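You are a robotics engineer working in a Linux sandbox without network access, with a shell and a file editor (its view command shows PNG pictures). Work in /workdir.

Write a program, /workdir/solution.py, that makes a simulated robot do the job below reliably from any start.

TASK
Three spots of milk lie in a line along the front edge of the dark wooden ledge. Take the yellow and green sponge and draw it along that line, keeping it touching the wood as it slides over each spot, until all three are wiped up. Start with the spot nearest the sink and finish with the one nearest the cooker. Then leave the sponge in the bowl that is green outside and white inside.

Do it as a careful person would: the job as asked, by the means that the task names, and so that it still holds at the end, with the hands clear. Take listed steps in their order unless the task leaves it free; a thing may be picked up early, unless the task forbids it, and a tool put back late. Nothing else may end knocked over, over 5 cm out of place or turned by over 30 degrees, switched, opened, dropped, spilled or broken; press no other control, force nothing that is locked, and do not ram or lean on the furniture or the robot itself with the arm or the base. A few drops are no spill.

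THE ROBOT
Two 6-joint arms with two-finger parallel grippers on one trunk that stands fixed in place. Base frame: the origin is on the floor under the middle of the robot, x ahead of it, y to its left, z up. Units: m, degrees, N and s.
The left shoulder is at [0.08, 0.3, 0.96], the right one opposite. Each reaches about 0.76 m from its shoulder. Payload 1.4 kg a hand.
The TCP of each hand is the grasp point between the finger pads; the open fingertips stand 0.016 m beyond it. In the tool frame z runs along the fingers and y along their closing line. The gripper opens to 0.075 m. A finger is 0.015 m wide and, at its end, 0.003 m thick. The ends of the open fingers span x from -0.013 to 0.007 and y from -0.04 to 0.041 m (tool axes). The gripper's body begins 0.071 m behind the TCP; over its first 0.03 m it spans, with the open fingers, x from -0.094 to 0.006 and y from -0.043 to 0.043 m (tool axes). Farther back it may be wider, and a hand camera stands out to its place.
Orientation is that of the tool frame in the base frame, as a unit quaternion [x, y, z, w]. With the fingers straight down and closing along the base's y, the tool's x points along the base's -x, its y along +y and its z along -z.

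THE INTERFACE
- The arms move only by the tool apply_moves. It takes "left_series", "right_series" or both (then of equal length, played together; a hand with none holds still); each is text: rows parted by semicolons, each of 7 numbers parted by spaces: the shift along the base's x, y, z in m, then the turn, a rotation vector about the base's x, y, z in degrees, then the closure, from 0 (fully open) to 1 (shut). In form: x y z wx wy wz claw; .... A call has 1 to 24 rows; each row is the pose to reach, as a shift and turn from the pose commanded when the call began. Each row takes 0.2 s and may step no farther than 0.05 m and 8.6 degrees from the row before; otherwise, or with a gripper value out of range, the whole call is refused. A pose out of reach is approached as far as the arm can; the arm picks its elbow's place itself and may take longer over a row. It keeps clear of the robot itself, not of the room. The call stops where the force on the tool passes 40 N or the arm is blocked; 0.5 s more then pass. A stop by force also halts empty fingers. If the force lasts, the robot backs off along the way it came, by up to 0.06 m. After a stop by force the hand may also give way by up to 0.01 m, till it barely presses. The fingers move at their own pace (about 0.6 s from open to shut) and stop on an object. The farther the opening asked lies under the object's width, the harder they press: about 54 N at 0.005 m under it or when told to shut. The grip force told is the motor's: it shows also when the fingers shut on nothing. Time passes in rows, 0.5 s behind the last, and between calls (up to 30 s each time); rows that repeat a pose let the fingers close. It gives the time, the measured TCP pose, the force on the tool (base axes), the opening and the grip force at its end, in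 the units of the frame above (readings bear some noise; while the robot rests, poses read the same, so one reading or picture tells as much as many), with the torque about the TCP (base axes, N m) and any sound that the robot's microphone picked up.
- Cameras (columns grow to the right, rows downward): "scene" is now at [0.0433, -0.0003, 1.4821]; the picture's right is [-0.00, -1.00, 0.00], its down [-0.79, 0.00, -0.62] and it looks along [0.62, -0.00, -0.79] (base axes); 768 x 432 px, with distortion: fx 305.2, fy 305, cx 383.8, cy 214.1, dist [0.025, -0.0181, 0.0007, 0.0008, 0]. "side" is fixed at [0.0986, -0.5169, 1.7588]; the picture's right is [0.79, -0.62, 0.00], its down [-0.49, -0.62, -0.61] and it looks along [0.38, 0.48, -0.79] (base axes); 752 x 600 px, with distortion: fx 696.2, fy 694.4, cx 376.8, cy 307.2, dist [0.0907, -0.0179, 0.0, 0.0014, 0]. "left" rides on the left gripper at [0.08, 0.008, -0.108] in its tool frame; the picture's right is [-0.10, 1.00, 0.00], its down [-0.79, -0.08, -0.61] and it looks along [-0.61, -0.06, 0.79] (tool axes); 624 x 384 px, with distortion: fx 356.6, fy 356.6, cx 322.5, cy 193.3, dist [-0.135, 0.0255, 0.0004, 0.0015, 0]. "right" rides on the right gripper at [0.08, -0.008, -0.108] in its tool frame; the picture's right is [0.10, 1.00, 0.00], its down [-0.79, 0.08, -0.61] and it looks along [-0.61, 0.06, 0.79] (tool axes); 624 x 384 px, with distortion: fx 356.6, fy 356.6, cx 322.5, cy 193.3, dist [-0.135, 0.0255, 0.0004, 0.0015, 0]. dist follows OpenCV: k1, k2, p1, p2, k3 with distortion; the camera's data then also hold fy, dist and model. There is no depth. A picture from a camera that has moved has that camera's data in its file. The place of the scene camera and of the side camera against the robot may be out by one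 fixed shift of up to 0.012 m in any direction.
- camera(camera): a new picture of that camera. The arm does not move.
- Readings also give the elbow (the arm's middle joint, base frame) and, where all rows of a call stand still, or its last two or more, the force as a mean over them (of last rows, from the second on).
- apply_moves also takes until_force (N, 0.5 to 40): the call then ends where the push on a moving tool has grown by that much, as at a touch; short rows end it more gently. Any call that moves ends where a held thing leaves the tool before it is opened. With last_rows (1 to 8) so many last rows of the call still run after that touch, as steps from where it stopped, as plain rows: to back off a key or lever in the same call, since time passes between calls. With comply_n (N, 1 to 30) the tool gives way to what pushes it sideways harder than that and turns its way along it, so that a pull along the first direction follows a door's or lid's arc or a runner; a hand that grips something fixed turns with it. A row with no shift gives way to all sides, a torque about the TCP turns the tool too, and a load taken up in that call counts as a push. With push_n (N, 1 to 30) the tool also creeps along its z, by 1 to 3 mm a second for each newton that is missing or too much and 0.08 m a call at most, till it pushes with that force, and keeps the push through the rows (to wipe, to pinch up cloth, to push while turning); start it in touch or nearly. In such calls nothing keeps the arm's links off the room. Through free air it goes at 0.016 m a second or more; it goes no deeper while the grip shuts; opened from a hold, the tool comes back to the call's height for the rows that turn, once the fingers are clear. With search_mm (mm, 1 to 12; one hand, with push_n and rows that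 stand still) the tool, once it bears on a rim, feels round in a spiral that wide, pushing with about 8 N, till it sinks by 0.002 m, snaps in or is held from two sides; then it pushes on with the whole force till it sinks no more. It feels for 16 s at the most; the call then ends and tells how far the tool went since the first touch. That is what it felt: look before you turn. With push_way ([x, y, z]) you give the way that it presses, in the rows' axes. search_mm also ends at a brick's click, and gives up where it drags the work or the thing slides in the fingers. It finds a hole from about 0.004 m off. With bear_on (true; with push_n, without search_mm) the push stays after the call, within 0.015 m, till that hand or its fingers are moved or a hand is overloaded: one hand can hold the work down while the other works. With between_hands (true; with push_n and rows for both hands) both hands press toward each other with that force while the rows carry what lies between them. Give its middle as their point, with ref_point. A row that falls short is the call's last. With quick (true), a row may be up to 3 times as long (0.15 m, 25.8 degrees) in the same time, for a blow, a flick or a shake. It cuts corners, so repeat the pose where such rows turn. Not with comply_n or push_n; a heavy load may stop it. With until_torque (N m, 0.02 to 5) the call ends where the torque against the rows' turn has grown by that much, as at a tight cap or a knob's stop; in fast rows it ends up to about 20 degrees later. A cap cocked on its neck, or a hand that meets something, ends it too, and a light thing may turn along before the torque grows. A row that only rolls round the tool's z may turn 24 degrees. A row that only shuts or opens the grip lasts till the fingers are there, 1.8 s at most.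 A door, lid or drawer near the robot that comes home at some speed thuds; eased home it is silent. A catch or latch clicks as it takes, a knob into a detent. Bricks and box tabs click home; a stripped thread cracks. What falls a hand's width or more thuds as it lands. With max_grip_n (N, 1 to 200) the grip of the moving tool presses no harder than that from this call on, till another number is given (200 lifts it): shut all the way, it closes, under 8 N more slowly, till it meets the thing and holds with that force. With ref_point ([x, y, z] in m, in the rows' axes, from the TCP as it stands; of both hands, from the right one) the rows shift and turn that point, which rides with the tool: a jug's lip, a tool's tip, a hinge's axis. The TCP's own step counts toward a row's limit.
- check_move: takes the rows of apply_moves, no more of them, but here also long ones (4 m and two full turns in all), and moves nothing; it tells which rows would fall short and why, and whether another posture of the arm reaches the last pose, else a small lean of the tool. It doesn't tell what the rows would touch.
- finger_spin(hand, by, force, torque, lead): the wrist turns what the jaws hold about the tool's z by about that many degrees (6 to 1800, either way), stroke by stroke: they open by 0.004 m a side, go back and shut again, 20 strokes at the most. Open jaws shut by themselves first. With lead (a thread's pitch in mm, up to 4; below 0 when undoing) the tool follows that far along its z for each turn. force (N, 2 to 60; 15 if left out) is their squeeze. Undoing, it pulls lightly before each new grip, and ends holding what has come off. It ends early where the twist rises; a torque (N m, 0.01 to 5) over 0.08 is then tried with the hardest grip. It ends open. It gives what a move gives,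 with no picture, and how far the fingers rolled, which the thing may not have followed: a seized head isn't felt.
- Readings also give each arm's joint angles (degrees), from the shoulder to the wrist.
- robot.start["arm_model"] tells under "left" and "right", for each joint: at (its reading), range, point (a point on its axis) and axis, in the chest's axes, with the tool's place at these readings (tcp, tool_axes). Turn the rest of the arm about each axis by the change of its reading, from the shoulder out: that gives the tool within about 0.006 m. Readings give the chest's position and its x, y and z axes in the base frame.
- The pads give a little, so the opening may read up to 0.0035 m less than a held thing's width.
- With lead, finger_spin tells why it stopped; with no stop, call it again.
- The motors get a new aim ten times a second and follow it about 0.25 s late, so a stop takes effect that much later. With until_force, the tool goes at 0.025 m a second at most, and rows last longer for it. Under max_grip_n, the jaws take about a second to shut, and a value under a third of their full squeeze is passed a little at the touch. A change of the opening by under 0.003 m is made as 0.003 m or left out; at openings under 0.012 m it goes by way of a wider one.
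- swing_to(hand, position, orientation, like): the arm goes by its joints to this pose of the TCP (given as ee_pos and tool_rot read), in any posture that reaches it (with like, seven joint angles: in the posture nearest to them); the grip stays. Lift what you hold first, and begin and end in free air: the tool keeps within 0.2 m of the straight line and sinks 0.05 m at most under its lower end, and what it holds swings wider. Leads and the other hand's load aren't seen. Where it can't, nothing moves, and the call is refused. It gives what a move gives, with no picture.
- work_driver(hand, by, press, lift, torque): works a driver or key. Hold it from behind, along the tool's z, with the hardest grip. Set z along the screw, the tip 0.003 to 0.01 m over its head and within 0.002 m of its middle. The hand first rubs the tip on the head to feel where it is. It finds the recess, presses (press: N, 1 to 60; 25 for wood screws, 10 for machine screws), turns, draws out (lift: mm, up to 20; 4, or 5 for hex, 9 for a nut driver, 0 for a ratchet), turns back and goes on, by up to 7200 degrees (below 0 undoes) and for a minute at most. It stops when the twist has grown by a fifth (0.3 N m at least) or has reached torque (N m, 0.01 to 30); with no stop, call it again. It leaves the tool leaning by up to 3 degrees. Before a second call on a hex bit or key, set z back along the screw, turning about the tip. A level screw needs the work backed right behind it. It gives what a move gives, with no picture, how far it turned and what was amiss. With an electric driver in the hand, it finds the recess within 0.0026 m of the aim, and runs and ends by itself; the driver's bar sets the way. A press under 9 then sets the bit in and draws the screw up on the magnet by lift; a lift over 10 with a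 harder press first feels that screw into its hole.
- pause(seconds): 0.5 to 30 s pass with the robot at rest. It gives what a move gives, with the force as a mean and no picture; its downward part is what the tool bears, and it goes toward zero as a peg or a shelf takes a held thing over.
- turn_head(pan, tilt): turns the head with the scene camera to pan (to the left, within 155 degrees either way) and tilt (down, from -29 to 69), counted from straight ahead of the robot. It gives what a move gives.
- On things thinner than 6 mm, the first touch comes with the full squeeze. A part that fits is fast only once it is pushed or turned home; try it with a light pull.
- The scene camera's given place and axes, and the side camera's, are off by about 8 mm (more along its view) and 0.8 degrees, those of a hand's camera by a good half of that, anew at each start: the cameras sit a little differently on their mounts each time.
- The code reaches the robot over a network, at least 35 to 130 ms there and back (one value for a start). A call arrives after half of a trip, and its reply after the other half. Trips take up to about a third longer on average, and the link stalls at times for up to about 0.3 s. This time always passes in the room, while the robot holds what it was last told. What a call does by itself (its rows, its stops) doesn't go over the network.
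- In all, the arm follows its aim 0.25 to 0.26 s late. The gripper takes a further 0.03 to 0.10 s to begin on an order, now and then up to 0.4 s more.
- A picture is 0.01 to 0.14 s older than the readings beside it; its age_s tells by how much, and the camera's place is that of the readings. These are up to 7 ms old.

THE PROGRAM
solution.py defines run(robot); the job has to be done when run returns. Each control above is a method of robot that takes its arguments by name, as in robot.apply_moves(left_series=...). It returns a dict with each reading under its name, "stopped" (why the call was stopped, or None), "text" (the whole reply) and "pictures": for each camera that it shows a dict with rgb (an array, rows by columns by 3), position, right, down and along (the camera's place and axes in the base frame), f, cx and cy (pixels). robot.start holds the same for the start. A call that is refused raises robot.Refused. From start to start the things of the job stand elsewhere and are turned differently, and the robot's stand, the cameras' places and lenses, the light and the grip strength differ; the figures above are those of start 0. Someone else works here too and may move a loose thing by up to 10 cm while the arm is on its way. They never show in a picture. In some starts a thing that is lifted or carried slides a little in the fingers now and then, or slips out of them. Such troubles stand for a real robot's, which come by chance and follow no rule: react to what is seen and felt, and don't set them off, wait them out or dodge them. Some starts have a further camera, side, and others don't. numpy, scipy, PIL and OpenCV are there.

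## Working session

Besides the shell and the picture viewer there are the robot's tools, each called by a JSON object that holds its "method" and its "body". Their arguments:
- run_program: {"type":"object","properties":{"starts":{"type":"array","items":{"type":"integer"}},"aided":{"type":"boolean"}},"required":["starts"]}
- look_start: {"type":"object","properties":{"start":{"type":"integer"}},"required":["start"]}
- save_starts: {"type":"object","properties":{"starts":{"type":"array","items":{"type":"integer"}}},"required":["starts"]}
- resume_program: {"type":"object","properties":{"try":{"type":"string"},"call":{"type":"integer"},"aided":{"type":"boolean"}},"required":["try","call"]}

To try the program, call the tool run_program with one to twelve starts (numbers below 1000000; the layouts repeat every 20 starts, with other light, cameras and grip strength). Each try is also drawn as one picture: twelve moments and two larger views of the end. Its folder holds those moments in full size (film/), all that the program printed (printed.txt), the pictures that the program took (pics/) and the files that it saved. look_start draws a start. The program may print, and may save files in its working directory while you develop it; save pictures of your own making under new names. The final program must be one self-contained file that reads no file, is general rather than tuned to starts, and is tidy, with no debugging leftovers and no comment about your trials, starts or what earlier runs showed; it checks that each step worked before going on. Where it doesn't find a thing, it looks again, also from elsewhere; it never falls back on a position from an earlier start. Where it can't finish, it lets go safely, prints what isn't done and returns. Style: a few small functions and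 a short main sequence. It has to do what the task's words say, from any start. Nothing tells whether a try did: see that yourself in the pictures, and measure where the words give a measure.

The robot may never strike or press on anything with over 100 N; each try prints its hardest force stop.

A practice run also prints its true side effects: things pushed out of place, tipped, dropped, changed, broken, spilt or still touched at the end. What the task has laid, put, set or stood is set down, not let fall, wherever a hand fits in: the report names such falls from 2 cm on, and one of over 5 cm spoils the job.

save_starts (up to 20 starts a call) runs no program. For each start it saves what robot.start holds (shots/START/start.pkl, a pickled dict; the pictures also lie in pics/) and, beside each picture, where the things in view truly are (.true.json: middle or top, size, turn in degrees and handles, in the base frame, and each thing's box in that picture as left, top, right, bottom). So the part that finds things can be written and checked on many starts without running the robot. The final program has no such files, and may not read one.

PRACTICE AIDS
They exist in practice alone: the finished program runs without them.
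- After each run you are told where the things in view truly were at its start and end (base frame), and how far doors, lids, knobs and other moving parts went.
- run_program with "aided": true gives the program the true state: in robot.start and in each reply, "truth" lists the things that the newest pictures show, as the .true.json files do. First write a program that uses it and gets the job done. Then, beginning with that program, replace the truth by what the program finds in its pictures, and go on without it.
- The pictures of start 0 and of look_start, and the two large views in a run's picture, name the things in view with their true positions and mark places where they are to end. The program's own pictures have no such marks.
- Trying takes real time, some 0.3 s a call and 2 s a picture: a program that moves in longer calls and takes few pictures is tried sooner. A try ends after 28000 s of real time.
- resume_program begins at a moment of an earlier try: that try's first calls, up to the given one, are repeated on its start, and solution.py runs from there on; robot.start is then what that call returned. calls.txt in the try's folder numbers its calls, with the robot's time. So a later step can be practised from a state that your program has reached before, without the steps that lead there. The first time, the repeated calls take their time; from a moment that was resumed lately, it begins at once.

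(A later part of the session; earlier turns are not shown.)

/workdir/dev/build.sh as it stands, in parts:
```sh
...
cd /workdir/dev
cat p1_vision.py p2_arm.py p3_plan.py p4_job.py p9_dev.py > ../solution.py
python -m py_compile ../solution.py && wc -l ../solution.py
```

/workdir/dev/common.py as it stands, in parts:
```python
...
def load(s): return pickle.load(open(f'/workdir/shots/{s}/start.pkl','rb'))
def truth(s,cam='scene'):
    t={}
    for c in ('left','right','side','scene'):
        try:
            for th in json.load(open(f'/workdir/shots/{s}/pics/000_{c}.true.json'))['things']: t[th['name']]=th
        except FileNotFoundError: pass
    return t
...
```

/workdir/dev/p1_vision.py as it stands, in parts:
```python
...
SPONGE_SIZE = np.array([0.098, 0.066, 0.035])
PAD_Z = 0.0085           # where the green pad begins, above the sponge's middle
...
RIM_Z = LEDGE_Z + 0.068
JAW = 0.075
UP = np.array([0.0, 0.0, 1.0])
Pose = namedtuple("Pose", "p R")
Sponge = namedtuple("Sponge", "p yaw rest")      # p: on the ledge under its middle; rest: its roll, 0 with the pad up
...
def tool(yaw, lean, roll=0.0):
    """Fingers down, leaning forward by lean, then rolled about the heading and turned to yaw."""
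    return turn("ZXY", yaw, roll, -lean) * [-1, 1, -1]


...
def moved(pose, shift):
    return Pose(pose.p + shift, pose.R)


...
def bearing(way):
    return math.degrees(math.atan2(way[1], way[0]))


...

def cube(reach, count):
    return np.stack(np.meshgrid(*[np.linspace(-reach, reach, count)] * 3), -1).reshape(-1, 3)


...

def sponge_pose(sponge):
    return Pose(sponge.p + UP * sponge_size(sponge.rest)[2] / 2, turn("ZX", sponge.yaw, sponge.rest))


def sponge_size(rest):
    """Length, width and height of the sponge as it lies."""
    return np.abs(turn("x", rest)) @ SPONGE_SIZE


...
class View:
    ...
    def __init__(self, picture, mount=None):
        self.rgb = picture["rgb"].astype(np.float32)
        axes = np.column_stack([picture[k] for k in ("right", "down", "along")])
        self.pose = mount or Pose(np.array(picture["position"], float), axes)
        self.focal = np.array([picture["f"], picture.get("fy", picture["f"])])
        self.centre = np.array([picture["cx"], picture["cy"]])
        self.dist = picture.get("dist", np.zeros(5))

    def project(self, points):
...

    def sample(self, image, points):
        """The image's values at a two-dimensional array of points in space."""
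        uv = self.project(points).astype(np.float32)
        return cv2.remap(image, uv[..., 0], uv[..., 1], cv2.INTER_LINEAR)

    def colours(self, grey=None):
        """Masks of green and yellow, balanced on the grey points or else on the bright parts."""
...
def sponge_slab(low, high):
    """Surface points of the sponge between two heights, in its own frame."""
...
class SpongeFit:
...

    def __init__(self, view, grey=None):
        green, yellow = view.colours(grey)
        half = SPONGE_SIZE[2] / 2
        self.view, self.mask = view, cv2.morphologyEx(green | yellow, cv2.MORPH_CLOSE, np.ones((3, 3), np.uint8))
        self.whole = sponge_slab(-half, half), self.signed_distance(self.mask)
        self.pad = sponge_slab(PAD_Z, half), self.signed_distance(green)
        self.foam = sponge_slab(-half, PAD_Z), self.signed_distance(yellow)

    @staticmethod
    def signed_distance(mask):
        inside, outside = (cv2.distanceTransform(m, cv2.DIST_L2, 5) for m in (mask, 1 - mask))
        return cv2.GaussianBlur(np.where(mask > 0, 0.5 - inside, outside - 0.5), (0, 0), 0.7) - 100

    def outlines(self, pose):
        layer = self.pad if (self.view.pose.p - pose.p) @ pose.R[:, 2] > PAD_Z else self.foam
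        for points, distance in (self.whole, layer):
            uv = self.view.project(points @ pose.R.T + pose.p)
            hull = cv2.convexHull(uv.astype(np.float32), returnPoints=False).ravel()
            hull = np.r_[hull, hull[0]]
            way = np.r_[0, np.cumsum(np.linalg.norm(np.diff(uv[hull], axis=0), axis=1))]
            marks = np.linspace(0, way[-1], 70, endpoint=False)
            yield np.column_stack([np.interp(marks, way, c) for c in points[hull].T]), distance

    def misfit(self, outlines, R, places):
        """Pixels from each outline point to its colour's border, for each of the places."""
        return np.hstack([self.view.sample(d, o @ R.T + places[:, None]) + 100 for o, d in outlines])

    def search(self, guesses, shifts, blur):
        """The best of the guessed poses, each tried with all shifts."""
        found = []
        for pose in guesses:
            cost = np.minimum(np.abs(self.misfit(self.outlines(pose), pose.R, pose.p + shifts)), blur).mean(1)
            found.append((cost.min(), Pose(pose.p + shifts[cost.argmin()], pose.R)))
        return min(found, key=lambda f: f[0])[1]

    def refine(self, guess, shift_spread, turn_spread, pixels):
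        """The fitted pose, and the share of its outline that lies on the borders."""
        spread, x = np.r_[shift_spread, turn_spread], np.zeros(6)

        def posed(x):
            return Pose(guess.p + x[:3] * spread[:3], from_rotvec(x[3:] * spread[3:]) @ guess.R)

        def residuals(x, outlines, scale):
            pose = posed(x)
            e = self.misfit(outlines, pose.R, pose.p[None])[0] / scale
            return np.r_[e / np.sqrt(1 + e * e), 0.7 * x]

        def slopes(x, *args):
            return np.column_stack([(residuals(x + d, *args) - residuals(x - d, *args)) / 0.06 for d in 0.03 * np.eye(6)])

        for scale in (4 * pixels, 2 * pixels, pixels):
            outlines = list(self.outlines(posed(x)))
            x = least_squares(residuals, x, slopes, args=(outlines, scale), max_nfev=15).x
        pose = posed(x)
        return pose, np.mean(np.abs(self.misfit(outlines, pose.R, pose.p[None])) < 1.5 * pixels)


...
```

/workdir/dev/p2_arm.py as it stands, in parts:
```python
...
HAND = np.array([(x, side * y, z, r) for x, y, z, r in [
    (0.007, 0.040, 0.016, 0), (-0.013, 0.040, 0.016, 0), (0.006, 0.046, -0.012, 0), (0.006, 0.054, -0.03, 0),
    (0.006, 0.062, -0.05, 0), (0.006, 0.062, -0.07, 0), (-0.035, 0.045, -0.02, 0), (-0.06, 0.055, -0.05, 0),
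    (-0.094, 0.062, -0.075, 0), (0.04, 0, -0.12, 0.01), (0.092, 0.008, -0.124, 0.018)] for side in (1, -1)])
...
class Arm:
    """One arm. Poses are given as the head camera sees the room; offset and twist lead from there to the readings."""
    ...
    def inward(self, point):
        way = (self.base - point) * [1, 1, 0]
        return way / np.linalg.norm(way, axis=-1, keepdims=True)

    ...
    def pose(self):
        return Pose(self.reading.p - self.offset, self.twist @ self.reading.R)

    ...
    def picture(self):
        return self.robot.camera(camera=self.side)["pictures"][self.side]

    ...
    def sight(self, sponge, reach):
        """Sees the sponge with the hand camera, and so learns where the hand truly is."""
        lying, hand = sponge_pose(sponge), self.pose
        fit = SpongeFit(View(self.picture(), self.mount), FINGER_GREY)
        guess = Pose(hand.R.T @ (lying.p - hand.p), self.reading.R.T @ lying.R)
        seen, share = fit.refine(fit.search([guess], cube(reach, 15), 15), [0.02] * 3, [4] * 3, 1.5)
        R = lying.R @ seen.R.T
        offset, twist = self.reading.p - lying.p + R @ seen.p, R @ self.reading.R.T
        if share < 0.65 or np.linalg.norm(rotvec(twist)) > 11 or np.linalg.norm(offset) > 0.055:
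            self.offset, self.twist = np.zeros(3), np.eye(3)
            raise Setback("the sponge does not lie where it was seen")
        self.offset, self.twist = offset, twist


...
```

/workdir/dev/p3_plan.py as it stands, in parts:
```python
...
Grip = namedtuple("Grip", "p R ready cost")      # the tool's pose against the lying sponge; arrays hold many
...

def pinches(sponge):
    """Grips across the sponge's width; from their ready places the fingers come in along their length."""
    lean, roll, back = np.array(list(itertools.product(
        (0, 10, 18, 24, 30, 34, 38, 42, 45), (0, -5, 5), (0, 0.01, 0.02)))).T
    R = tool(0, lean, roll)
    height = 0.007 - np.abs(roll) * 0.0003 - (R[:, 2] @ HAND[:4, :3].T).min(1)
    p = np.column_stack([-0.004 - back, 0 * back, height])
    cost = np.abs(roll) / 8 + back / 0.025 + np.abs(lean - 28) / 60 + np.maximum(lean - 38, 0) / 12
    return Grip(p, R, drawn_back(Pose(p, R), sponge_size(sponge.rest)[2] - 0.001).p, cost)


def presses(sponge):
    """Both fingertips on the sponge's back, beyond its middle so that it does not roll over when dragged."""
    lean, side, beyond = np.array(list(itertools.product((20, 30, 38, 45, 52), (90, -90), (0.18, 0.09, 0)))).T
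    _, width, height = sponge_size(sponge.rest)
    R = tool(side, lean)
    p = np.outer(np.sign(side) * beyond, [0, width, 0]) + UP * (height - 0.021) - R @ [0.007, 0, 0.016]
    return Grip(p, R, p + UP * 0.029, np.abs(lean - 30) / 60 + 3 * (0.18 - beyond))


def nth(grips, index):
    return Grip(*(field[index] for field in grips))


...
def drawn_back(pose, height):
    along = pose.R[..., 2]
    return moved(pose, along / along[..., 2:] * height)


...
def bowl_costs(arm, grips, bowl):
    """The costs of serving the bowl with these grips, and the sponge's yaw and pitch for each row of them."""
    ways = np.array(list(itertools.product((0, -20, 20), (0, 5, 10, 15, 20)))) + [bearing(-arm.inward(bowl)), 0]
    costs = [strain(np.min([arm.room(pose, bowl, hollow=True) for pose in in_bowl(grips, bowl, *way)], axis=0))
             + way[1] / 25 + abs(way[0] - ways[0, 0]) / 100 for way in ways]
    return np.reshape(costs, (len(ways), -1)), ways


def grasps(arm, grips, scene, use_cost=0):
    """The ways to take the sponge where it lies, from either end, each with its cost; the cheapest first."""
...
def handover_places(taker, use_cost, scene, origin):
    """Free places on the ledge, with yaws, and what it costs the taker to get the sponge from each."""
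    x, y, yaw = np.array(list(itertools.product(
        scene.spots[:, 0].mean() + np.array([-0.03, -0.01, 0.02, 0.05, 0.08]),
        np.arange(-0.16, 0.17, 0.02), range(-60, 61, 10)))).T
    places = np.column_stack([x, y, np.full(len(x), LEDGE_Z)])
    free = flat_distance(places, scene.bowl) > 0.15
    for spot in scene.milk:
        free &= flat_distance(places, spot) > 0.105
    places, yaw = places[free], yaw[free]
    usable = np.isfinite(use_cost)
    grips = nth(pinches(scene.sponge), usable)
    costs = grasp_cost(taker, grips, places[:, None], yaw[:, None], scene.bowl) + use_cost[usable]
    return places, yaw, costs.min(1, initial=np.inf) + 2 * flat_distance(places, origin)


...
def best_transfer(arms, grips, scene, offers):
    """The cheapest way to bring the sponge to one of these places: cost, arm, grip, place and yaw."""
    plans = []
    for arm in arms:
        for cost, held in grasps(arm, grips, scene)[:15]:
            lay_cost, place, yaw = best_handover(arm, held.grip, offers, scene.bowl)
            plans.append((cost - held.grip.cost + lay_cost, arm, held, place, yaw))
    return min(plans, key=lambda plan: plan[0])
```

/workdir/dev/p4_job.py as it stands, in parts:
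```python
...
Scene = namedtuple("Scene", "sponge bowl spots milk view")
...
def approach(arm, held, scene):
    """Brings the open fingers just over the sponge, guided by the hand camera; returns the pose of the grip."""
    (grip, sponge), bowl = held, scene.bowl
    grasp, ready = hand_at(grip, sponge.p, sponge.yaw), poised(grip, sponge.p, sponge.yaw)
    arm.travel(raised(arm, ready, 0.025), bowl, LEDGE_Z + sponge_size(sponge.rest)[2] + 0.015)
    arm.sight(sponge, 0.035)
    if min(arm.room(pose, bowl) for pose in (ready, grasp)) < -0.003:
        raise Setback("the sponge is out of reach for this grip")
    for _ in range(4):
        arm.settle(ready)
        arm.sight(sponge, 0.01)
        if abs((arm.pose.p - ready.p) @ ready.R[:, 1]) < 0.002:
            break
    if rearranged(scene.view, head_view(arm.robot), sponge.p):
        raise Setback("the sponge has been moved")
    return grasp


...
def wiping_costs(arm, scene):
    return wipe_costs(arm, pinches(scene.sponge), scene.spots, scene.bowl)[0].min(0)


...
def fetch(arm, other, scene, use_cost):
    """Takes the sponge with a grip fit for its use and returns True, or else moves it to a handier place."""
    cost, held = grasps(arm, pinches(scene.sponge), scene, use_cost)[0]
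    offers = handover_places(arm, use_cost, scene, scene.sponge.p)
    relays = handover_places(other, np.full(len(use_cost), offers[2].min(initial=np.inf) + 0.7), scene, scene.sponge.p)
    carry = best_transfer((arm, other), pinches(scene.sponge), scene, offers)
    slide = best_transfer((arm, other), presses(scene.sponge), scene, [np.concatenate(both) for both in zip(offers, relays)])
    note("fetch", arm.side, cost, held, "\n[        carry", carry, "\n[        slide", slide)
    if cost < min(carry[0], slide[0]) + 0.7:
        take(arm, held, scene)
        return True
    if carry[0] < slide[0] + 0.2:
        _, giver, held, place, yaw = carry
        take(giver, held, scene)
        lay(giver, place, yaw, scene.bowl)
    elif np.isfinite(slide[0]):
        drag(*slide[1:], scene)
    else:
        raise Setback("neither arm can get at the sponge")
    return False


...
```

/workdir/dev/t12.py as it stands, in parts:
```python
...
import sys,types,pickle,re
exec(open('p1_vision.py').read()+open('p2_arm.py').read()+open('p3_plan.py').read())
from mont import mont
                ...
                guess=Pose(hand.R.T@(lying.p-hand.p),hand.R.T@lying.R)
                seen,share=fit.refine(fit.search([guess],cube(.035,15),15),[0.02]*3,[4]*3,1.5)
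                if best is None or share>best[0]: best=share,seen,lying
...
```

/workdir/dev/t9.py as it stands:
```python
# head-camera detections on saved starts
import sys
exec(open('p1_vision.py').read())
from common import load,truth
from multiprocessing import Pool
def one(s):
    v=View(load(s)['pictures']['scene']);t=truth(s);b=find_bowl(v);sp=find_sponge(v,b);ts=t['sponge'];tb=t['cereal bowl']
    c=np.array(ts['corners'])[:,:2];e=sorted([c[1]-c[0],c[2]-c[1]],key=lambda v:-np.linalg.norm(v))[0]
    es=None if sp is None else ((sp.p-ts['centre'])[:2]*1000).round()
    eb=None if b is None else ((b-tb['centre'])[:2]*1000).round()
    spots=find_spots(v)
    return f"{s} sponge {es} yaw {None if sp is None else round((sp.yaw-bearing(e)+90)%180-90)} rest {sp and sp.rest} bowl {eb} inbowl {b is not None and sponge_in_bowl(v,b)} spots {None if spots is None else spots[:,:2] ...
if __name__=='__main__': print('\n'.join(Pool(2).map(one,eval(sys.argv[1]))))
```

View /workdir/dev/v.png

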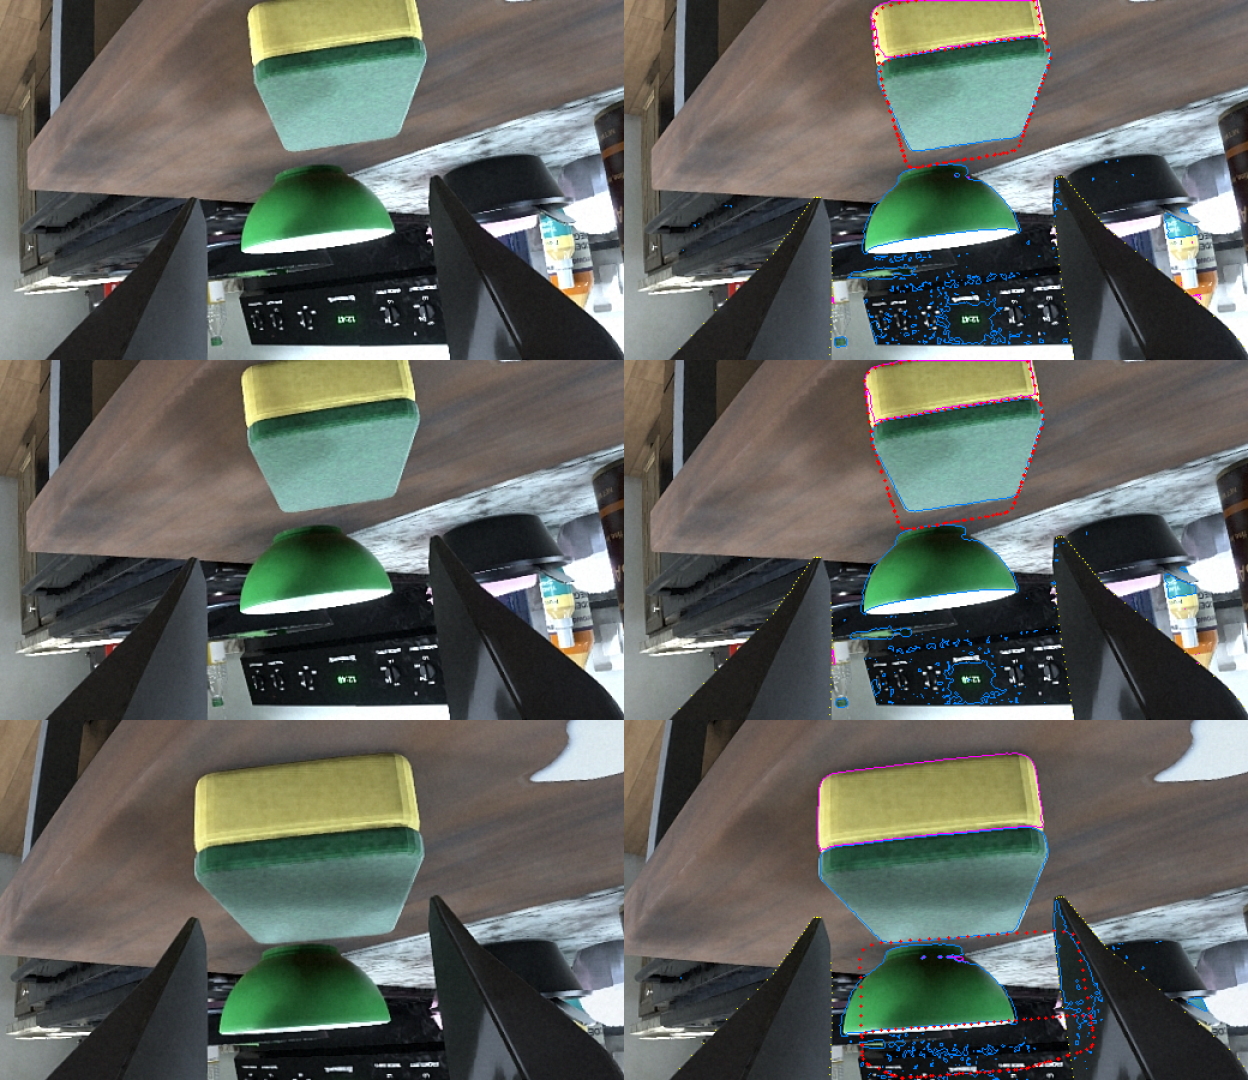

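```bash
cd /workdir/dev; python t8.py -q ../runs/00[67]* | head -12
python - <<'EOF'
s = open("p1_vision.py").read()
s = s.replace('''    def sample(self, image, points):
        """The image's values at a two-dimensional array of points in space."""
        uv = self.project(points).astype(np.float32)
        return cv2.remap(image, uv[..., 0], uv[..., 1], cv2.INTER_LINEAR)
''', '''    def sample(self, image, points, beyond=cv2.BORDER_CONSTANT):
        """The image's values at a two-dimensional array of points in space."""
        uv = self.project(points).astype(np.float32)
        return cv2.remap(image, uv[..., 0], uv[..., 1], cv2.INTER_LINEAR, borderMode=beyond)
''')
a, b = s.index("    def __init__(self, view, grey=None):"), s.index("    def outlines(self, pose):")
s = s[:a] + '''    def __init__(self, view, grey=None):
        green, yellow = view.colours(grey)
        count, labels = cv2.connectedComponents(cv2.dilate(green | yellow, np.ones((5, 5), np.uint8)))
        green &= (np.bincount(labels[yellow > 0], minlength=count) > 15)[labels]       # only green next to yellow
        half = SPONGE_SIZE[2] / 2
        self.view, self.mask = view, cv2.morphologyEx(green | yellow, cv2.MORPH_CLOSE, np.ones((3, 3), np.uint8))
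        self.whole = sponge_slab(-half, half), self.signed_distance(self.mask)
        self.pad = sponge_slab(PAD_Z, half), self.signed_distance(green)
        self.foam = sponge_slab(-half, PAD_Z), self.signed_distance(yellow)

    @staticmethod
    def signed_distance(mask):
        """Pixels to the mask's border; where the picture's edge cuts the mask, that edge counts as border."""
        mask = np.pad(mask[1:-1, 1:-1], 1)
        inside, outside = (cv2.distanceTransform(m, cv2.DIST_L2, 5) for m in (mask, 1 - mask))
        return cv2.GaussianBlur(np.where(mask > 0, 0.5 - inside, outside - 0.5), (0, 0), 0.7)

''' + s[b:]
s = s.replace("self.view.sample(d, o @ R.T + places[:, None]) + 100 for o, d in outlines", "self.view.sample(d, o @ R.T + places[:, None], cv2.BORDER_REPLICATE) for o, d in outlines")
open("p1_vision.py", "w").write(s)
EOF
sed -i 's/cube(.035,15)/cube(.045,19)/' t8.py t12.py
python t8.py -q ../runs/00[67]*; python t12.py 007_start4:19,20,21,22,24,26; python t9.py 'range(20)' | tail -24
```

```text
143 [0.26 0.67 0.96 0.98]
  4  7 l share 0.26 off [ 6.3  2.9 49. ] twist [ 0.  -2.2 -2.1] ang [-40.  44.  -1.]
 16 18 l share 0.55 off [24.7  8.8 43.6] twist [ 4.8 -0.1  1.7] ang [-37.  37.  -3.]
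 16  7 l share 0.56 off [ 10.   14.5 -13.3] twist [ 4.8 -2.8  0.3] ang [-38.  42.   0.]
 16  9 l share 0.58 off [  8.   16.  -10.9] twist [ 4.6 -3.4  0.7] ang [-38.  42.   0.]
 16 17 l share 0.60 off [  8.   15.9 -11.1] twist [ 4.7 -3.3  1. ] ang [-38.  42.   0.]
 16 15 l share 0.61 off [  7.6  16.1 -10.5] twist [ 4.5 -3.4  1. ] ang [-37.  42.   0.]
 16 11 l share 0.66 off [  8.6  14.5 -12.1] twist [ 4.3 -2.8  0.2] ang [-38.  42.   0.]
  1  1 r share 0.66 off [ 23.5 -12.3 -22.6] twist [ 3.  -3.5 -2. ] ang [-6. 44. -0.]
  4  2 r share 0.70 off [8.2 0.3 2.3] twist [-2.4  0.8  1.1] ang [-16.  53.   2.]
143 [0.84 0.94 0.97 0.99]
  4  7 l share 0.84 off [ 7.8 -7.3 -1.4] twist [-0.  -1.1  0.4] ang [-40.  44.  -1.]
  4  2 r share 0.86 off [ 9.2 -0.4  2.9] twist [-2.6  0.7  1.3] ang [-17.  52.   2.]
  4  2 r share 0.89 off [8.2 0.3 2.3] twist [-2.4  0.8  1.2] ang [-16.  53.   2.]
 11  6 l share 0.90 off [ -0.9 -17.8  10.9] twist [2.6 1.9 1. ] ang [-55.  45.   0.]
  4 15 r share 0.91 off [ 9.9  4.2 -1.3] twist [-2.1  0.9  1.7] ang [-20.  38.   3.]
  4  3 r share 0.91 off [8.8 0.4 2.5] twist [-2.4  0.6  1.5] ang [-17.  53.   3.]
  2  1 l share 0.92 off [  2.2 -14.5   6.1] twist [2.9 1.8 0.8] ang [ 6. 30. -0.]
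  0  1 r share 0.94 off [ 5.2  7.6 -8.5] twist [ 1.7 -2.1 -0.7] ang [64. 30. -0.]
 19  6 l share 0.94 off [ -0.6 -10.5  -0.8] twist [ 0.6 -1.5 -3.3] ang [-55.  38.  -1.]
007_start4 19 share 0.72 off [30.6 -6.6 -6.3] twist [-5.1 -3.1 -6.3] seen in tool [-11.8  32.7 129.7]
007_start4 20 share 0.68 off [ 10.5   2.  -40.5] twist [-3.6  3.5 -1.4] seen in tool [19.6 -3.4 92.5]
007_start4 21 share 1.00 off [   8.7   -2.3 -143.5] twist [-7.   1.2 -6. ] seen in tool [ 86.5  -0.2 188.1]
007_start4 22 share 1.00 off [  29.9   10.3 -153. ] twist [-0.7 -0.8 -2.4] seen in tool [ 84.5   0.4 198.6]
007_start4 24 share 0.65 off [ 9.9 -0.8 -4. ] twist [-3.8  3.1  0.2] seen in tool [-16.4  18.6 116. ]
007_start4 26 share 0.61 off [10.2 -0.7 -4.5] twist [-3.7  3.1  0.1] seen in tool [-20.   19.7 117.7]
0 sponge [-11.  -0.] yaw 0 rest 0 bowl [-11.   2.] inbowl False spots [[0.471, 0.241], [0.472, 0.12], [0.471, -0.001]]
1 sponge [ 7. -9.] yaw -1 rest 0 bowl [ 10. -15.] inbowl False spots None
2 sponge [-9. 10.] yaw 0 rest 0 bowl [-4. 10.] inbowl False spots [[0.476, 0.356], [0.476, 0.234], [0.474, 0.111]]
3 sponge [-4.  2.] yaw 0 rest 0 bowl [-2.  1.] inbowl False spots [[0.428, 0.345], [0.429, 0.224], [0.427, 0.102]]
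4 sponge [13.  9.] yaw 0 rest 0 bowl [15.  4.] inbowl False spots [[0.539, 0.262], [0.541, 0.137], [0.539, 0.011]]
5 sponge [-17.   7.] yaw 0 rest 0 bowl [-13.   3.] inbowl False spots [[0.468, 0.311], [0.468, 0.187], [0.465, 0.06]]
6 sponge [-1. -1.] yaw -1 rest 0 bowl [ 1. -1.] inbowl False spots [[0.484, 0.295], [0.484, 0.172], [0.481, 0.049]]
7 sponge [-19.   2.] yaw -2 rest 0 bowl [-20.   3.] inbowl False spots [[0.465, 0.35], [0.468, 0.231], [0.464, 0.106]]
8 sponge [-10.   1.] yaw 0 rest 0 bowl [-10.  -1.] inbowl False spots [[0.53, 0.299], [0.528, 0.177], [0.525, 0.052]]
9 sponge [-18.   4.] yaw 1 rest 0 bowl [-17.   2.] inbowl False spots None
10 sponge [25. 14.] yaw 1 rest 0 bowl [27. 13.] inbowl False spots [[0.557, 0.361], [0.557, 0.239], [0.556, 0.115]]
11 sponge [11.  6.] yaw 1 rest 0 bowl [18.  1.] inbowl False spots [[0.483, 0.255], [0.487, 0.132], [0.488, 0.006]]
12 sponge [ 9. -4.] yaw 1 rest 0 bowl [11. -8.] inbowl False spots [[0.489, 0.294], [0.49, 0.171], [0.488, 0.047]]
13 sponge [ 7. 14.] yaw -2 rest 0 bowl [ 6. 15.] inbowl False spots [[0.495, 0.312], [0.494, 0.188], [0.491, 0.065]]
14 sponge [16.  4.] yaw -1 rest 0 bowl [16. -1.] inbowl False spots [[0.5, 0.31], [0.501, 0.185], [0.498, 0.058]]
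15 sponge [-8.  4.] yaw 0 rest 0 bowl [-3.  1.] inbowl False spots None
16 sponge [-4. -3.] yaw -1 rest 0 bowl [-1. -5.] inbowl False spots [[0.531, 0.239], [0.532, 0.118], [0.529, -0.003]]
17 sponge [ 6. -0.] yaw 0 rest 0 bowl [10. -6.] inbowl False spots [[0.487, 0.303], [0.491, 0.179], [0.488, 0.054]]
18 sponge [11.  4.] yaw -1 rest 0 bowl [15.  2.] inbowl False spots [[0.546, 0.295], [0.546, 0.174], [0.545, 0.051]]
19 sponge [-8. -8.] yaw 0 rest 0 bowl [-5. -9.] inbowl False spots [[0.473, 0.288], [0.475, 0.166], [0.473, 0.043]]
```

```bash
cd /workdir/dev; python - <<'EOF'
s = open("p1_vision.py").read()
a, b = s.index("    def search(self, guesses"), s.index("    def refine(self, guess")
s = s[:a] + '''    def mismatch(self, pose, shifts):
        """The size of the misfit for each shift of the pose, and four pixels more outside the picture."""
        outlines, places = list(self.outlines(pose)), pose.p + shifts
        points = np.vstack([outline for outline, _ in outlines]) @ pose.R.T + places[:, None]
        outside = 1 - self.view.sample(np.ones_like(self.mask), points)
        return np.abs(self.misfit(outlines, pose.R, places)) + 4 * outside

    def search(self, guesses, shifts, blur):
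        """The best of the guessed poses, each tried with all shifts."""
        costs = np.array([np.minimum(self.mismatch(pose, shifts), blur).mean(1) for pose in guesses])
        guess, shift = np.unravel_index(costs.argmin(), costs.shape)
        return moved(guesses[guess], shifts[shift])

''' + s[b:]
s = s.replace('''        pose = posed(x)
        return pose, np.mean(np.abs(self.misfit(outlines, pose.R, pose.p[None])) < 1.5 * pixels)
''', '''        return posed(x), np.mean(self.mismatch(posed(x), np.zeros((1, 3))) < 1.5 * pixels)
''')
open("p1_vision.py", "w").write(s)
EOF
python t8.py -q ../runs/00[67]*; python t12.py 007_start4:19,20,21,22,24,26
```

```text
143 [0.69 0.82 0.96 0.98]
  4  2 r share 0.69 off [8.2 0.3 2.3] twist [-2.4  0.8  1.2] ang [-16.  53.   2.]
  4  3 r share 0.72 off [8.8 0.4 2.5] twist [-2.4  0.6  1.5] ang [-17.  53.   3.]
  4  1 r share 0.76 off [9.2 3.3 1.5] twist [-2.2  1.   1. ] ang [-16.  52.   0.]
 13  2 r share 0.79 off [ 6.8  0.1 -4.5] twist [-1.1 -0.7  1. ] ang [ 6. 29.  1.]
 17  1 l share 0.80 off [ 12.    7.6 -10.8] twist [-1.  -5.   1.2] ang [-1. 38. -1.]
 13  1 r share 0.81 off [ 7.6  2.  -4.9] twist [-1.1 -0.9  0.8] ang [ 4. 30.  0.]
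  1  1 r share 0.82 off [ 16.5  -8.2 -16.1] twist [ 3.3 -5.3 -1. ] ang [-6. 44. -0.]
 18  2 r share 0.82 off [ 6.6  2.5 -7.2] twist [ 0.3 -1.4  0.1] ang [14. 29. -0.]
 19  2 r share 0.83 off [ 5.4 10.4  3.5] twist [-2.4  2.4 -0.2] ang [24. 33.  1.]
007_start4 19 share 0.71 off [30.5 -6.6 -6.7] twist [-5.1 -3.  -6.3] seen in tool [-11.9  32.7 129.9]
007_start4 20 share 0.62 off [12.4  0.5 -1.7] twist [-5.3  2.8 -0.3] seen in tool [-2.3 -3.2 61.3]
007_start4 21 share 0.72 off [13.6  3.2 -3.7] twist [-3.1  3.   1.6] seen in tool [-3.9 -1.4 77.9]
007_start4 22 share 0.79 off [12.2  2.3 -3.3] twist [-3.4  3.   1.3] seen in tool [-2.1 -1.4 72.4]
007_start4 24 share 0.65 off [ 9.9 -0.8 -4. ] twist [-3.8  3.1  0.2] seen in tool [-16.4  18.6 116. ]
007_start4 26 share 0.61 off [10.2 -0.7 -4.5] twist [-3.7  3.1  0.1] seen in tool [-20.   19.7 117.7]
```

View /workdir/dev/v.png

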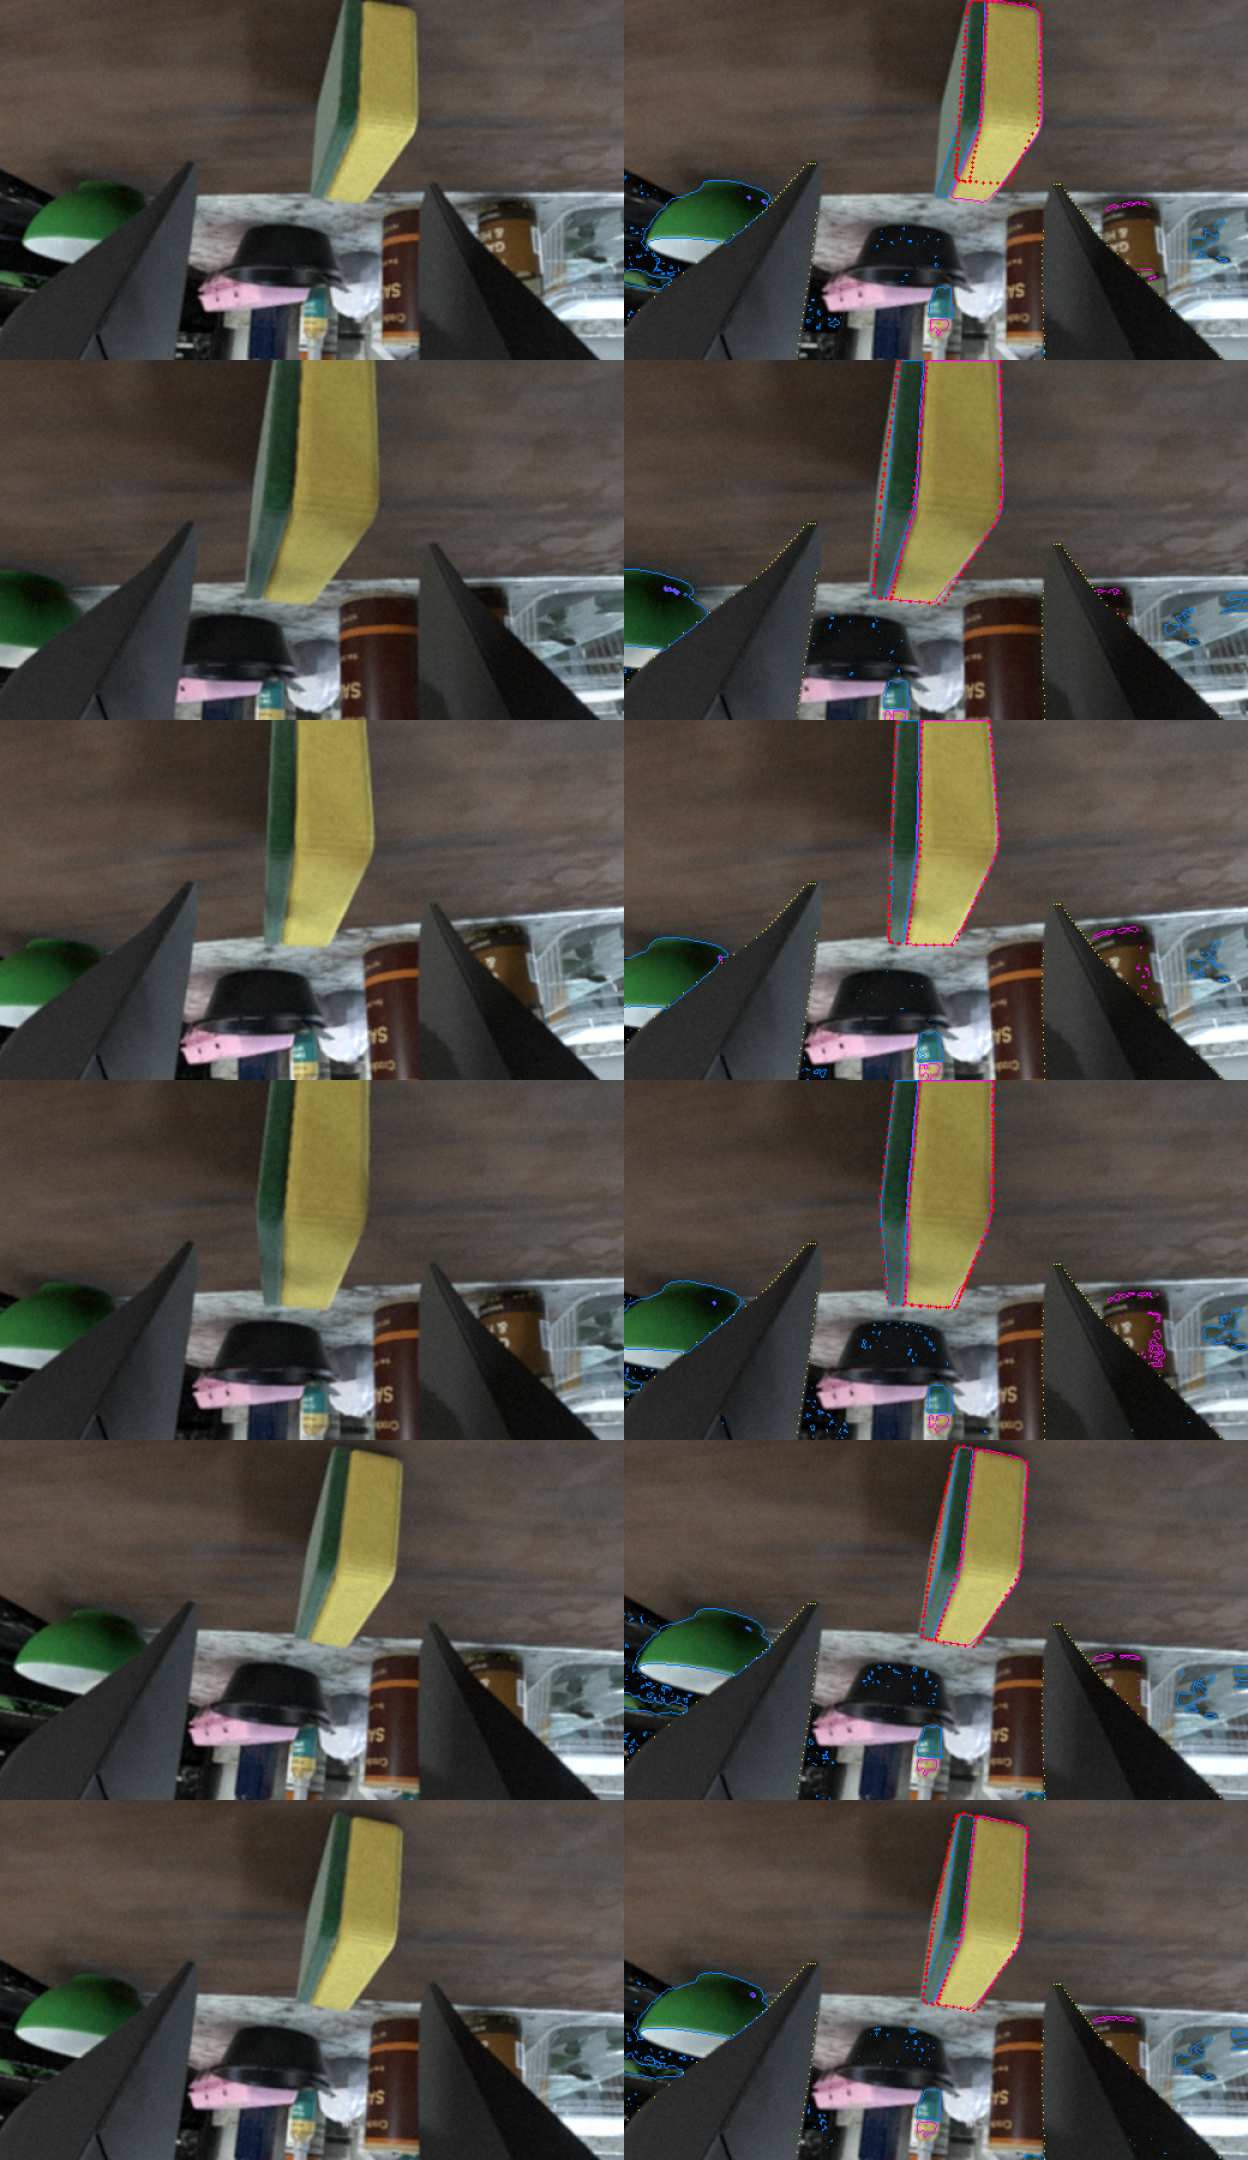

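```bash
cd /workdir/dev; cat > t13.py <<'EOF'
# reach maps
import sys,types,pickle,time
exec(open('p1_vision.py').read()+open('p2_arm.py').read()+open('p3_plan.py').read())
from common import load,truth
robot=types.SimpleNamespace(start=load(4));A={k:Arm(robot,k) for k in ('left','right')}
G=pinches(Sponge(np.zeros(3),0,0))
ys=np.arange(0.05,-0.46,-0.05)
for side in ('right','left'):
    print(side,'     ',' '.join(f'{y:5.2f}' for y in ys))
    for x in np.arange(0.78,0.37,-0.02):
        row=[(bowl_costs(A[side],G,np.array([x,y,RIM_Z]))[0]+G.cost).min() for y in ys]
        if side=='right' or np.isfinite(row).any(): print(f'{x:5.2f}      ',' '.join(f'{c:5.1f}' for c in row))
for s in range(20):
    t=truth(s);print(s,t['cereal bowl'].get('centre'),t['sponge'].get('centre'),t.get('seasoning jar',{}).get('centre'))
EOF
python t13.py
```

```text
right        0.05  0.00 -0.05 -0.10 -0.15 -0.20 -0.25 -0.30 -0.35 -0.40 -0.45
 0.78         inf   inf   inf   inf   inf   inf   inf   inf   inf   inf   inf
 0.76         inf   inf   inf   inf   inf   inf   inf   inf   inf   inf   inf
 0.74         inf   inf   inf   inf   inf   5.3   5.3   4.0   5.3   5.3   inf
 0.72         inf   inf   inf   5.3   3.7   3.3   3.2   3.2   3.2   3.3   3.7
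 0.70         inf   inf   5.3   3.7   3.1   2.3   2.3   2.3   2.3   2.3   3.1
 0.68         inf   5.3   3.5   2.3   2.3   1.9   1.9   1.9   1.9   1.9   2.3
 0.66         inf   3.7   2.3   2.1   1.9   1.8   1.4   1.4   1.4   1.8   1.9
 0.64         3.7   2.5   2.1   1.9   1.4   1.4   1.3   1.2   1.3   1.4   1.4
 0.62         3.2   2.3   1.9   1.4   1.2   1.0   1.0   1.0   1.0   1.0   1.2
 0.60         2.3   1.9   1.4   1.0   1.0   0.7   0.7   0.7   0.7   0.7   1.0
 0.58         1.9   1.4   1.1   1.0   0.7   0.6   0.5   0.5   0.5   0.5   0.7
 0.56         1.8   1.3   1.0   0.7   0.5   0.5   0.4   0.4   0.4   0.5   0.5
 0.54         1.4   1.0   0.7   0.5   0.4   0.4   0.4   0.4   0.4   0.4   0.4
 0.52         1.1   0.7   0.5   0.4   0.4   0.3   0.3   0.3   0.3   0.3   0.4
 0.50         1.0   0.7   0.4   0.4   0.3   0.3   0.3   0.3   0.3   0.3   0.3
 0.48         0.7   0.5   0.4   0.3   0.3   0.3   0.3   0.3   0.3   0.3   0.3
 0.46         0.7   0.4   0.3   0.3   0.3   0.3   0.3   0.3   0.3   0.3   0.3
 0.44         0.5   0.4   0.3   0.3   0.3   0.3   0.3   0.3   0.3   0.3   0.3
 0.42         0.4   0.3   0.3   0.3   0.3   0.3   0.3   0.3   0.3   0.3   0.3
 0.40         0.4   0.3   0.3   0.3   0.3   0.3   0.3   0.3   0.3   0.3   0.3
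 0.38         0.3   0.3   0.3   0.3   0.3   0.3   0.3   0.3   0.3   0.3   0.3
left        0.05  0.00 -0.05 -0.10 -0.15 -0.20 -0.25 -0.30 -0.35 -0.40 -0.45
 0.70         5.3   inf   inf   inf   inf   inf   inf   inf   inf   inf   inf
 0.68         3.5   5.3   inf   inf   inf   inf   inf   inf   inf   inf   inf
 0.66         2.3   3.7   inf   inf   inf   inf   inf   inf   inf   inf   inf
 0.64         2.1   2.4   3.7   inf   inf   inf   inf   inf   inf   inf   inf
 0.62         1.9   2.3   3.2   5.3   inf   inf   inf   inf   inf   inf   inf
 0.60         1.4   1.9   2.3   3.7   inf   inf   inf   inf   inf   inf   inf
 0.58         1.0   1.4   1.9   2.9   5.3   inf   inf   inf   inf   inf   inf
 0.56         1.0   1.3   1.8   2.3   3.7   inf   inf   inf   inf   inf   inf
 0.54         0.7   1.0   1.4   1.9   3.2   inf   inf   inf   inf   inf   inf
 0.52         0.5   0.7   1.1   1.8   2.3   3.8   inf   inf   inf   inf   inf
 0.50         0.4   0.7   1.0   1.4   2.0   3.3   inf   inf   inf   inf   inf
 0.48         0.4   0.5   0.7   1.2   1.9   2.4   inf   inf   inf   inf   inf
 0.46         0.3   0.4   0.7   1.0   1.4   2.3   3.9   inf   inf   inf   inf
 0.44         0.3   0.4   0.5   0.7   1.4   1.9   3.5   inf   inf   inf   inf
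 0.42         0.3   0.3   0.4   0.7   1.0   1.9   3.1   inf   inf   inf   inf
 0.40         0.3   0.3   0.4   0.5   1.0   1.6   2.3   5.3   inf   inf   inf
 0.38         0.3   0.3   0.3   0.5   0.8   1.4   2.3   3.9   inf   inf   inf
0 [0.54, -0.319, 0.944] [0.447, -0.117, 0.926] [0.693, 0.088, 0.973]
1 [0.51, -0.236, 0.944] [0.559, -0.03, 0.926] [0.693, 0.188, 0.973]
2 [0.497, -0.203, 0.944] [0.441, -0.038, 0.926] [0.693, 0.188, 0.973]
3 [0.456, -0.15, 0.944] [0.533, 0.037, 0.926] None
4 [0.619, -0.294, 0.944] [0.631, -0.108, 0.926] None
5 [0.52, -0.212, 0.944] [0.503, -0.057, 0.926] [0.693, 0.138, 0.973]
6 [0.462, -0.235, 0.944] [0.5, -0.06, 0.926] None
7 [0.572, -0.18, 0.944] [0.579, 0.012, 0.926] [0.693, 0.188, 0.973]
8 [0.65, -0.242, 0.944] [0.517, -0.097, 0.926] None
9 [0.516, -0.178, 0.944] [0.473, -0.028, 0.926] [0.693, 0.188, 0.973]
10 [0.668, -0.113, 0.944] [0.495, -0.034, 0.926] None
11 [0.548, -0.305, 0.944] [0.539, -0.12, 0.926] [0.693, 0.088, 0.973]
12 [0.582, -0.279, 0.944] [0.576, -0.088, 0.926] [0.693, 0.138, 0.973]
13 [0.592, -0.261, 0.944] [0.51, -0.079, 0.926] [0.693, 0.138, 0.973]
14 [0.52, -0.22, 0.944] [0.476, -0.049, 0.926] [0.693, 0.138, 0.973]
15 [0.59, -0.181, 0.944] [0.517, 0.015, 0.926] [0.693, 0.238, 0.973]
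16 [0.665, -0.276, 0.944] [0.486, -0.133, 0.926] None
17 [0.456, -0.24, 0.944] [0.439, -0.096, 0.926] [0.693, 0.138, 0.973]
18 [0.678, -0.261, 0.944] [0.51, -0.151, 0.926] None
19 [0.543, -0.27, 0.944] [0.525, -0.074, 0.926] [0.693, 0.138, 0.973]
```

```bash
cd /workdir/dev; python - <<'EOF'
s = open("p3_plan.py").read()
a, b = s.index("def pinches("), s.index("def nth(")
s = s[:a] + '''def pinches(sponge):
    """Grips across the sponge's width; from their ready places the fingers come in along their length."""
    lean, roll, back = combinations((0, 10, 18, 24, 30, 34, 38, 42, 45), (0, -5, 5), (0, 0.01, 0.02))
    R, top = tool(0, lean, roll), sponge_size(sponge.rest)[2]
    tips = 0.2 * top
    p = np.column_stack([-0.004 - back, 0 * back, tips - np.abs(roll) * 0.0003 - (R[:, 2] @ HAND[:4, :3].T).min(1)])
    cost = np.abs(roll) / 8 + back / 0.025 + np.abs(lean - 28) / 60 + np.maximum(lean - 38, 0) / 12
    return Grip(p, R, drawn_back(Pose(p, R), top - tips + 0.006).p, cost)


def presses(sponge):
    """Both fingertips on the sponge's back, best beyond its middle so that it does not roll over when dragged."""
    lean, skew, beyond = combinations((20, 30, 38, 45, 52), (0, -25, 25), (0.18, 0.09, 0, -0.2))
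    R, (_, width, top) = tool(90 + skew, lean), sponge_size(sponge.rest)
    p = np.outer(beyond, [0, width, 0]) + UP * (top - 0.021) - R @ [0.007, 0, 0.016]
    return Grip(p, R, p + UP * 0.029, np.abs(lean - 30) / 60 + np.abs(skew) / 50 + 12 * (0.2 - beyond) ** 2)


''' + s[b:]
s = s.replace('''    x, y, yaw = np.array(list(itertools.product(
        scene.spots[:, 0].mean() + np.array([-0.03, -0.01, 0.02, 0.05, 0.08]),
        np.arange(-0.16, 0.17, 0.02), range(-60, 61, 10)))).T
''', '''    x, y, yaw = combinations(scene.spots[:, 0].mean() + np.array([-0.03, -0.01, 0.02, 0.05, 0.08]),
                             np.arange(-0.16, 0.17, 0.02), range(-60, 61, 10))
''')
s = s.replace('''    ways = np.array(list(itertools.product((0, -20, 20), (0, 5, 10, 15, 20)))) + [bearing(-arm.inward(bowl)), 0]''',
 '''    ways = combinations((0, -20, 20), (0, 5, 10, 15, 20)).T + [bearing(-arm.inward(bowl)), 0]''')
s = s.replace("grasps(arm, grips, scene)[:15]", "grasps(arm, grips, scene)[:24]")
open("p3_plan.py", "w").write(s)

s = open("p1_vision.py").read()
a, b = s.index("def cube("), s.index("def sponge_pose(")
s = s[:a] + '''def combinations(*choices):
    """Every way to pick one value from each of the choices, as one row for each choice."""
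    return np.array(list(itertools.product(*choices))).T


def cube(reach, count):
    return combinations(*[np.linspace(-reach, reach, count)] * 3).T


def flat_shifts(reach, count):
    return combinations(*[np.linspace(-reach, reach, count)] * 2, [0]).T


''' + s[b:]
open("p1_vision.py", "w").write(s)

s = open("p2_arm.py").read()
s = s.replace("fit.search([guess], cube(reach, 15), 15)", "fit.search([guess], cube(reach, 19), 15)").replace("if share < 0.65 or", "if share < 0.5 or")
open("p2_arm.py", "w").write(s)

s = open("p4_job.py").read()
s = s.replace("arm.sight(sponge, 0.035)", "arm.sight(sponge, 0.045)").replace("arm.sight(sponge, 0.01)", "arm.sight(sponge, 0.014)")
s = s.replace("ready.R[:, 1]) < 0.002:", "ready.R[:, 1]) < (JAW - sponge_size(sponge.rest)[1]) / 2 - 0.0025:")
s = s.replace("if carry[0] < slide[0] + 0.2:", "if carry[0] < slide[0] + 0.4:")
s = s.replace("if cost < min(carry[0], slide[0]) + 0.7:", "if cost < min(carry[0], slide[0] + 0.4) + 0.7:")
open("p4_job.py", "w").write(s)
EOF
cat > t14.py <<'EOF'
# plan map for sponge places
import sys,types,pickle,time
exec(open('p1_vision.py').read()+open('p2_arm.py').read()+open('p3_plan.py').read()+open('p4_job.py').read())
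from common import load,truth
from multiprocessing import Pool
robot=types.SimpleNamespace(start=load(4));L,Rr=Arm(robot,'left'),Arm(robot,'right')
out=[]
def note(*a):pass
def take(arm,held,scene): out.append('T'+arm.side[0])
def lay(*a):pass
def drag(arm,*a): out.append('D'+arm.side[0])
def one(a):
    x,y,yaw=a;out.clear()
    spots=np.array([[.54,.26,.91],[.54,.135,.91],[.54,.01,.91]])
    sc=Scene(Sponge(np.array([x,y,.91]),yaw,0),np.array([.62,-.30,RIM_Z]),spots,list(spots),None)
    try: d=fetch(L,Rr,sc,wiping_costs(L,sc))
    except Setback: return '--'
    return out[0].lower() if d else out[0]
yaws=range(-80,91,20)
t=time.time();one((.55,-.1,0));print('time',time.time()-t)
with Pool(4) as P:
  for y in (0.0,-0.08,-0.15):
    print('y',y,list(yaws))
    for x in (.70,.68,.66,.64,.62,.58,.52,.47):
        print(x,' '.join(P.map(one,[(x,y,a) for a in yaws])))
EOF
nproc; python t14.py
```

```text
2
time 0.5607001781463623
y 0.0 [-80, -60, -40, -20, 0, 20, 40, 60, 80]
0.7 -- -- -- -- -- -- -- -- --
0.68 -- -- -- -- -- -- -- -- --
0.66 Dr Dr Dr -- -- -- -- -- Dr
0.64 Dr Dr tl tl -- Tr Tr Dl Dr
0.62 Dr tl tl tl tl Tr Tr Tr Dr
0.58 Dr tl tl tl tl Tr Tr Tr Dr
0.52 tl tl tl tl tl tl Tr Tr Tr
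0.47 tl tl tl tl tl tl Tr Tr tl
y -0.08 [-80, -60, -40, -20, 0, 20, 40, 60, 80]
0.7 -- -- -- -- -- -- -- -- --
0.68 Dr Dr Dr -- Tr Tr Tr -- Dr
0.66 Dr Dr Dr Dr Tr Tr Tr Dr Dr
0.64 Dr Dr Dr Tr Tr Tr Tr Dr Dr
0.62 Dr Dr Dr Dr Tr Tr Tr Tr Dr
0.58 Dr Dr tl Tr Tr Tr Tr Tr Dr
0.52 tl tl tl tl tl Tr Tr Tr Tr
0.47 tl tl tl tl tl Tr Tr Tr Tr
y -0.15 [-80, -60, -40, -20, 0, 20, 40, 60, 80]
0.7 Dr Dr Dr -- Tr Tr -- Dr Dr
0.68 Dr Dr Dr Tr Tr Tr -- Dr Dr
0.66 Dr Dr Dr Tr Tr Tr Tr Dr Dr
0.64 Dr Dr Dr Tr Tr Tr Tr Dr Dr
0.62 Dr Dr Dr Tr Tr Tr Tr Dr Dr
0.58 Dr Dr Tr Tr Tr Tr Tr Dr Dr
0.52 Dr Dr Tr Tr Tr Tr Tr Tr Tr
0.47 tl tl tl tl Tr Tr Tr Tr Tr
```

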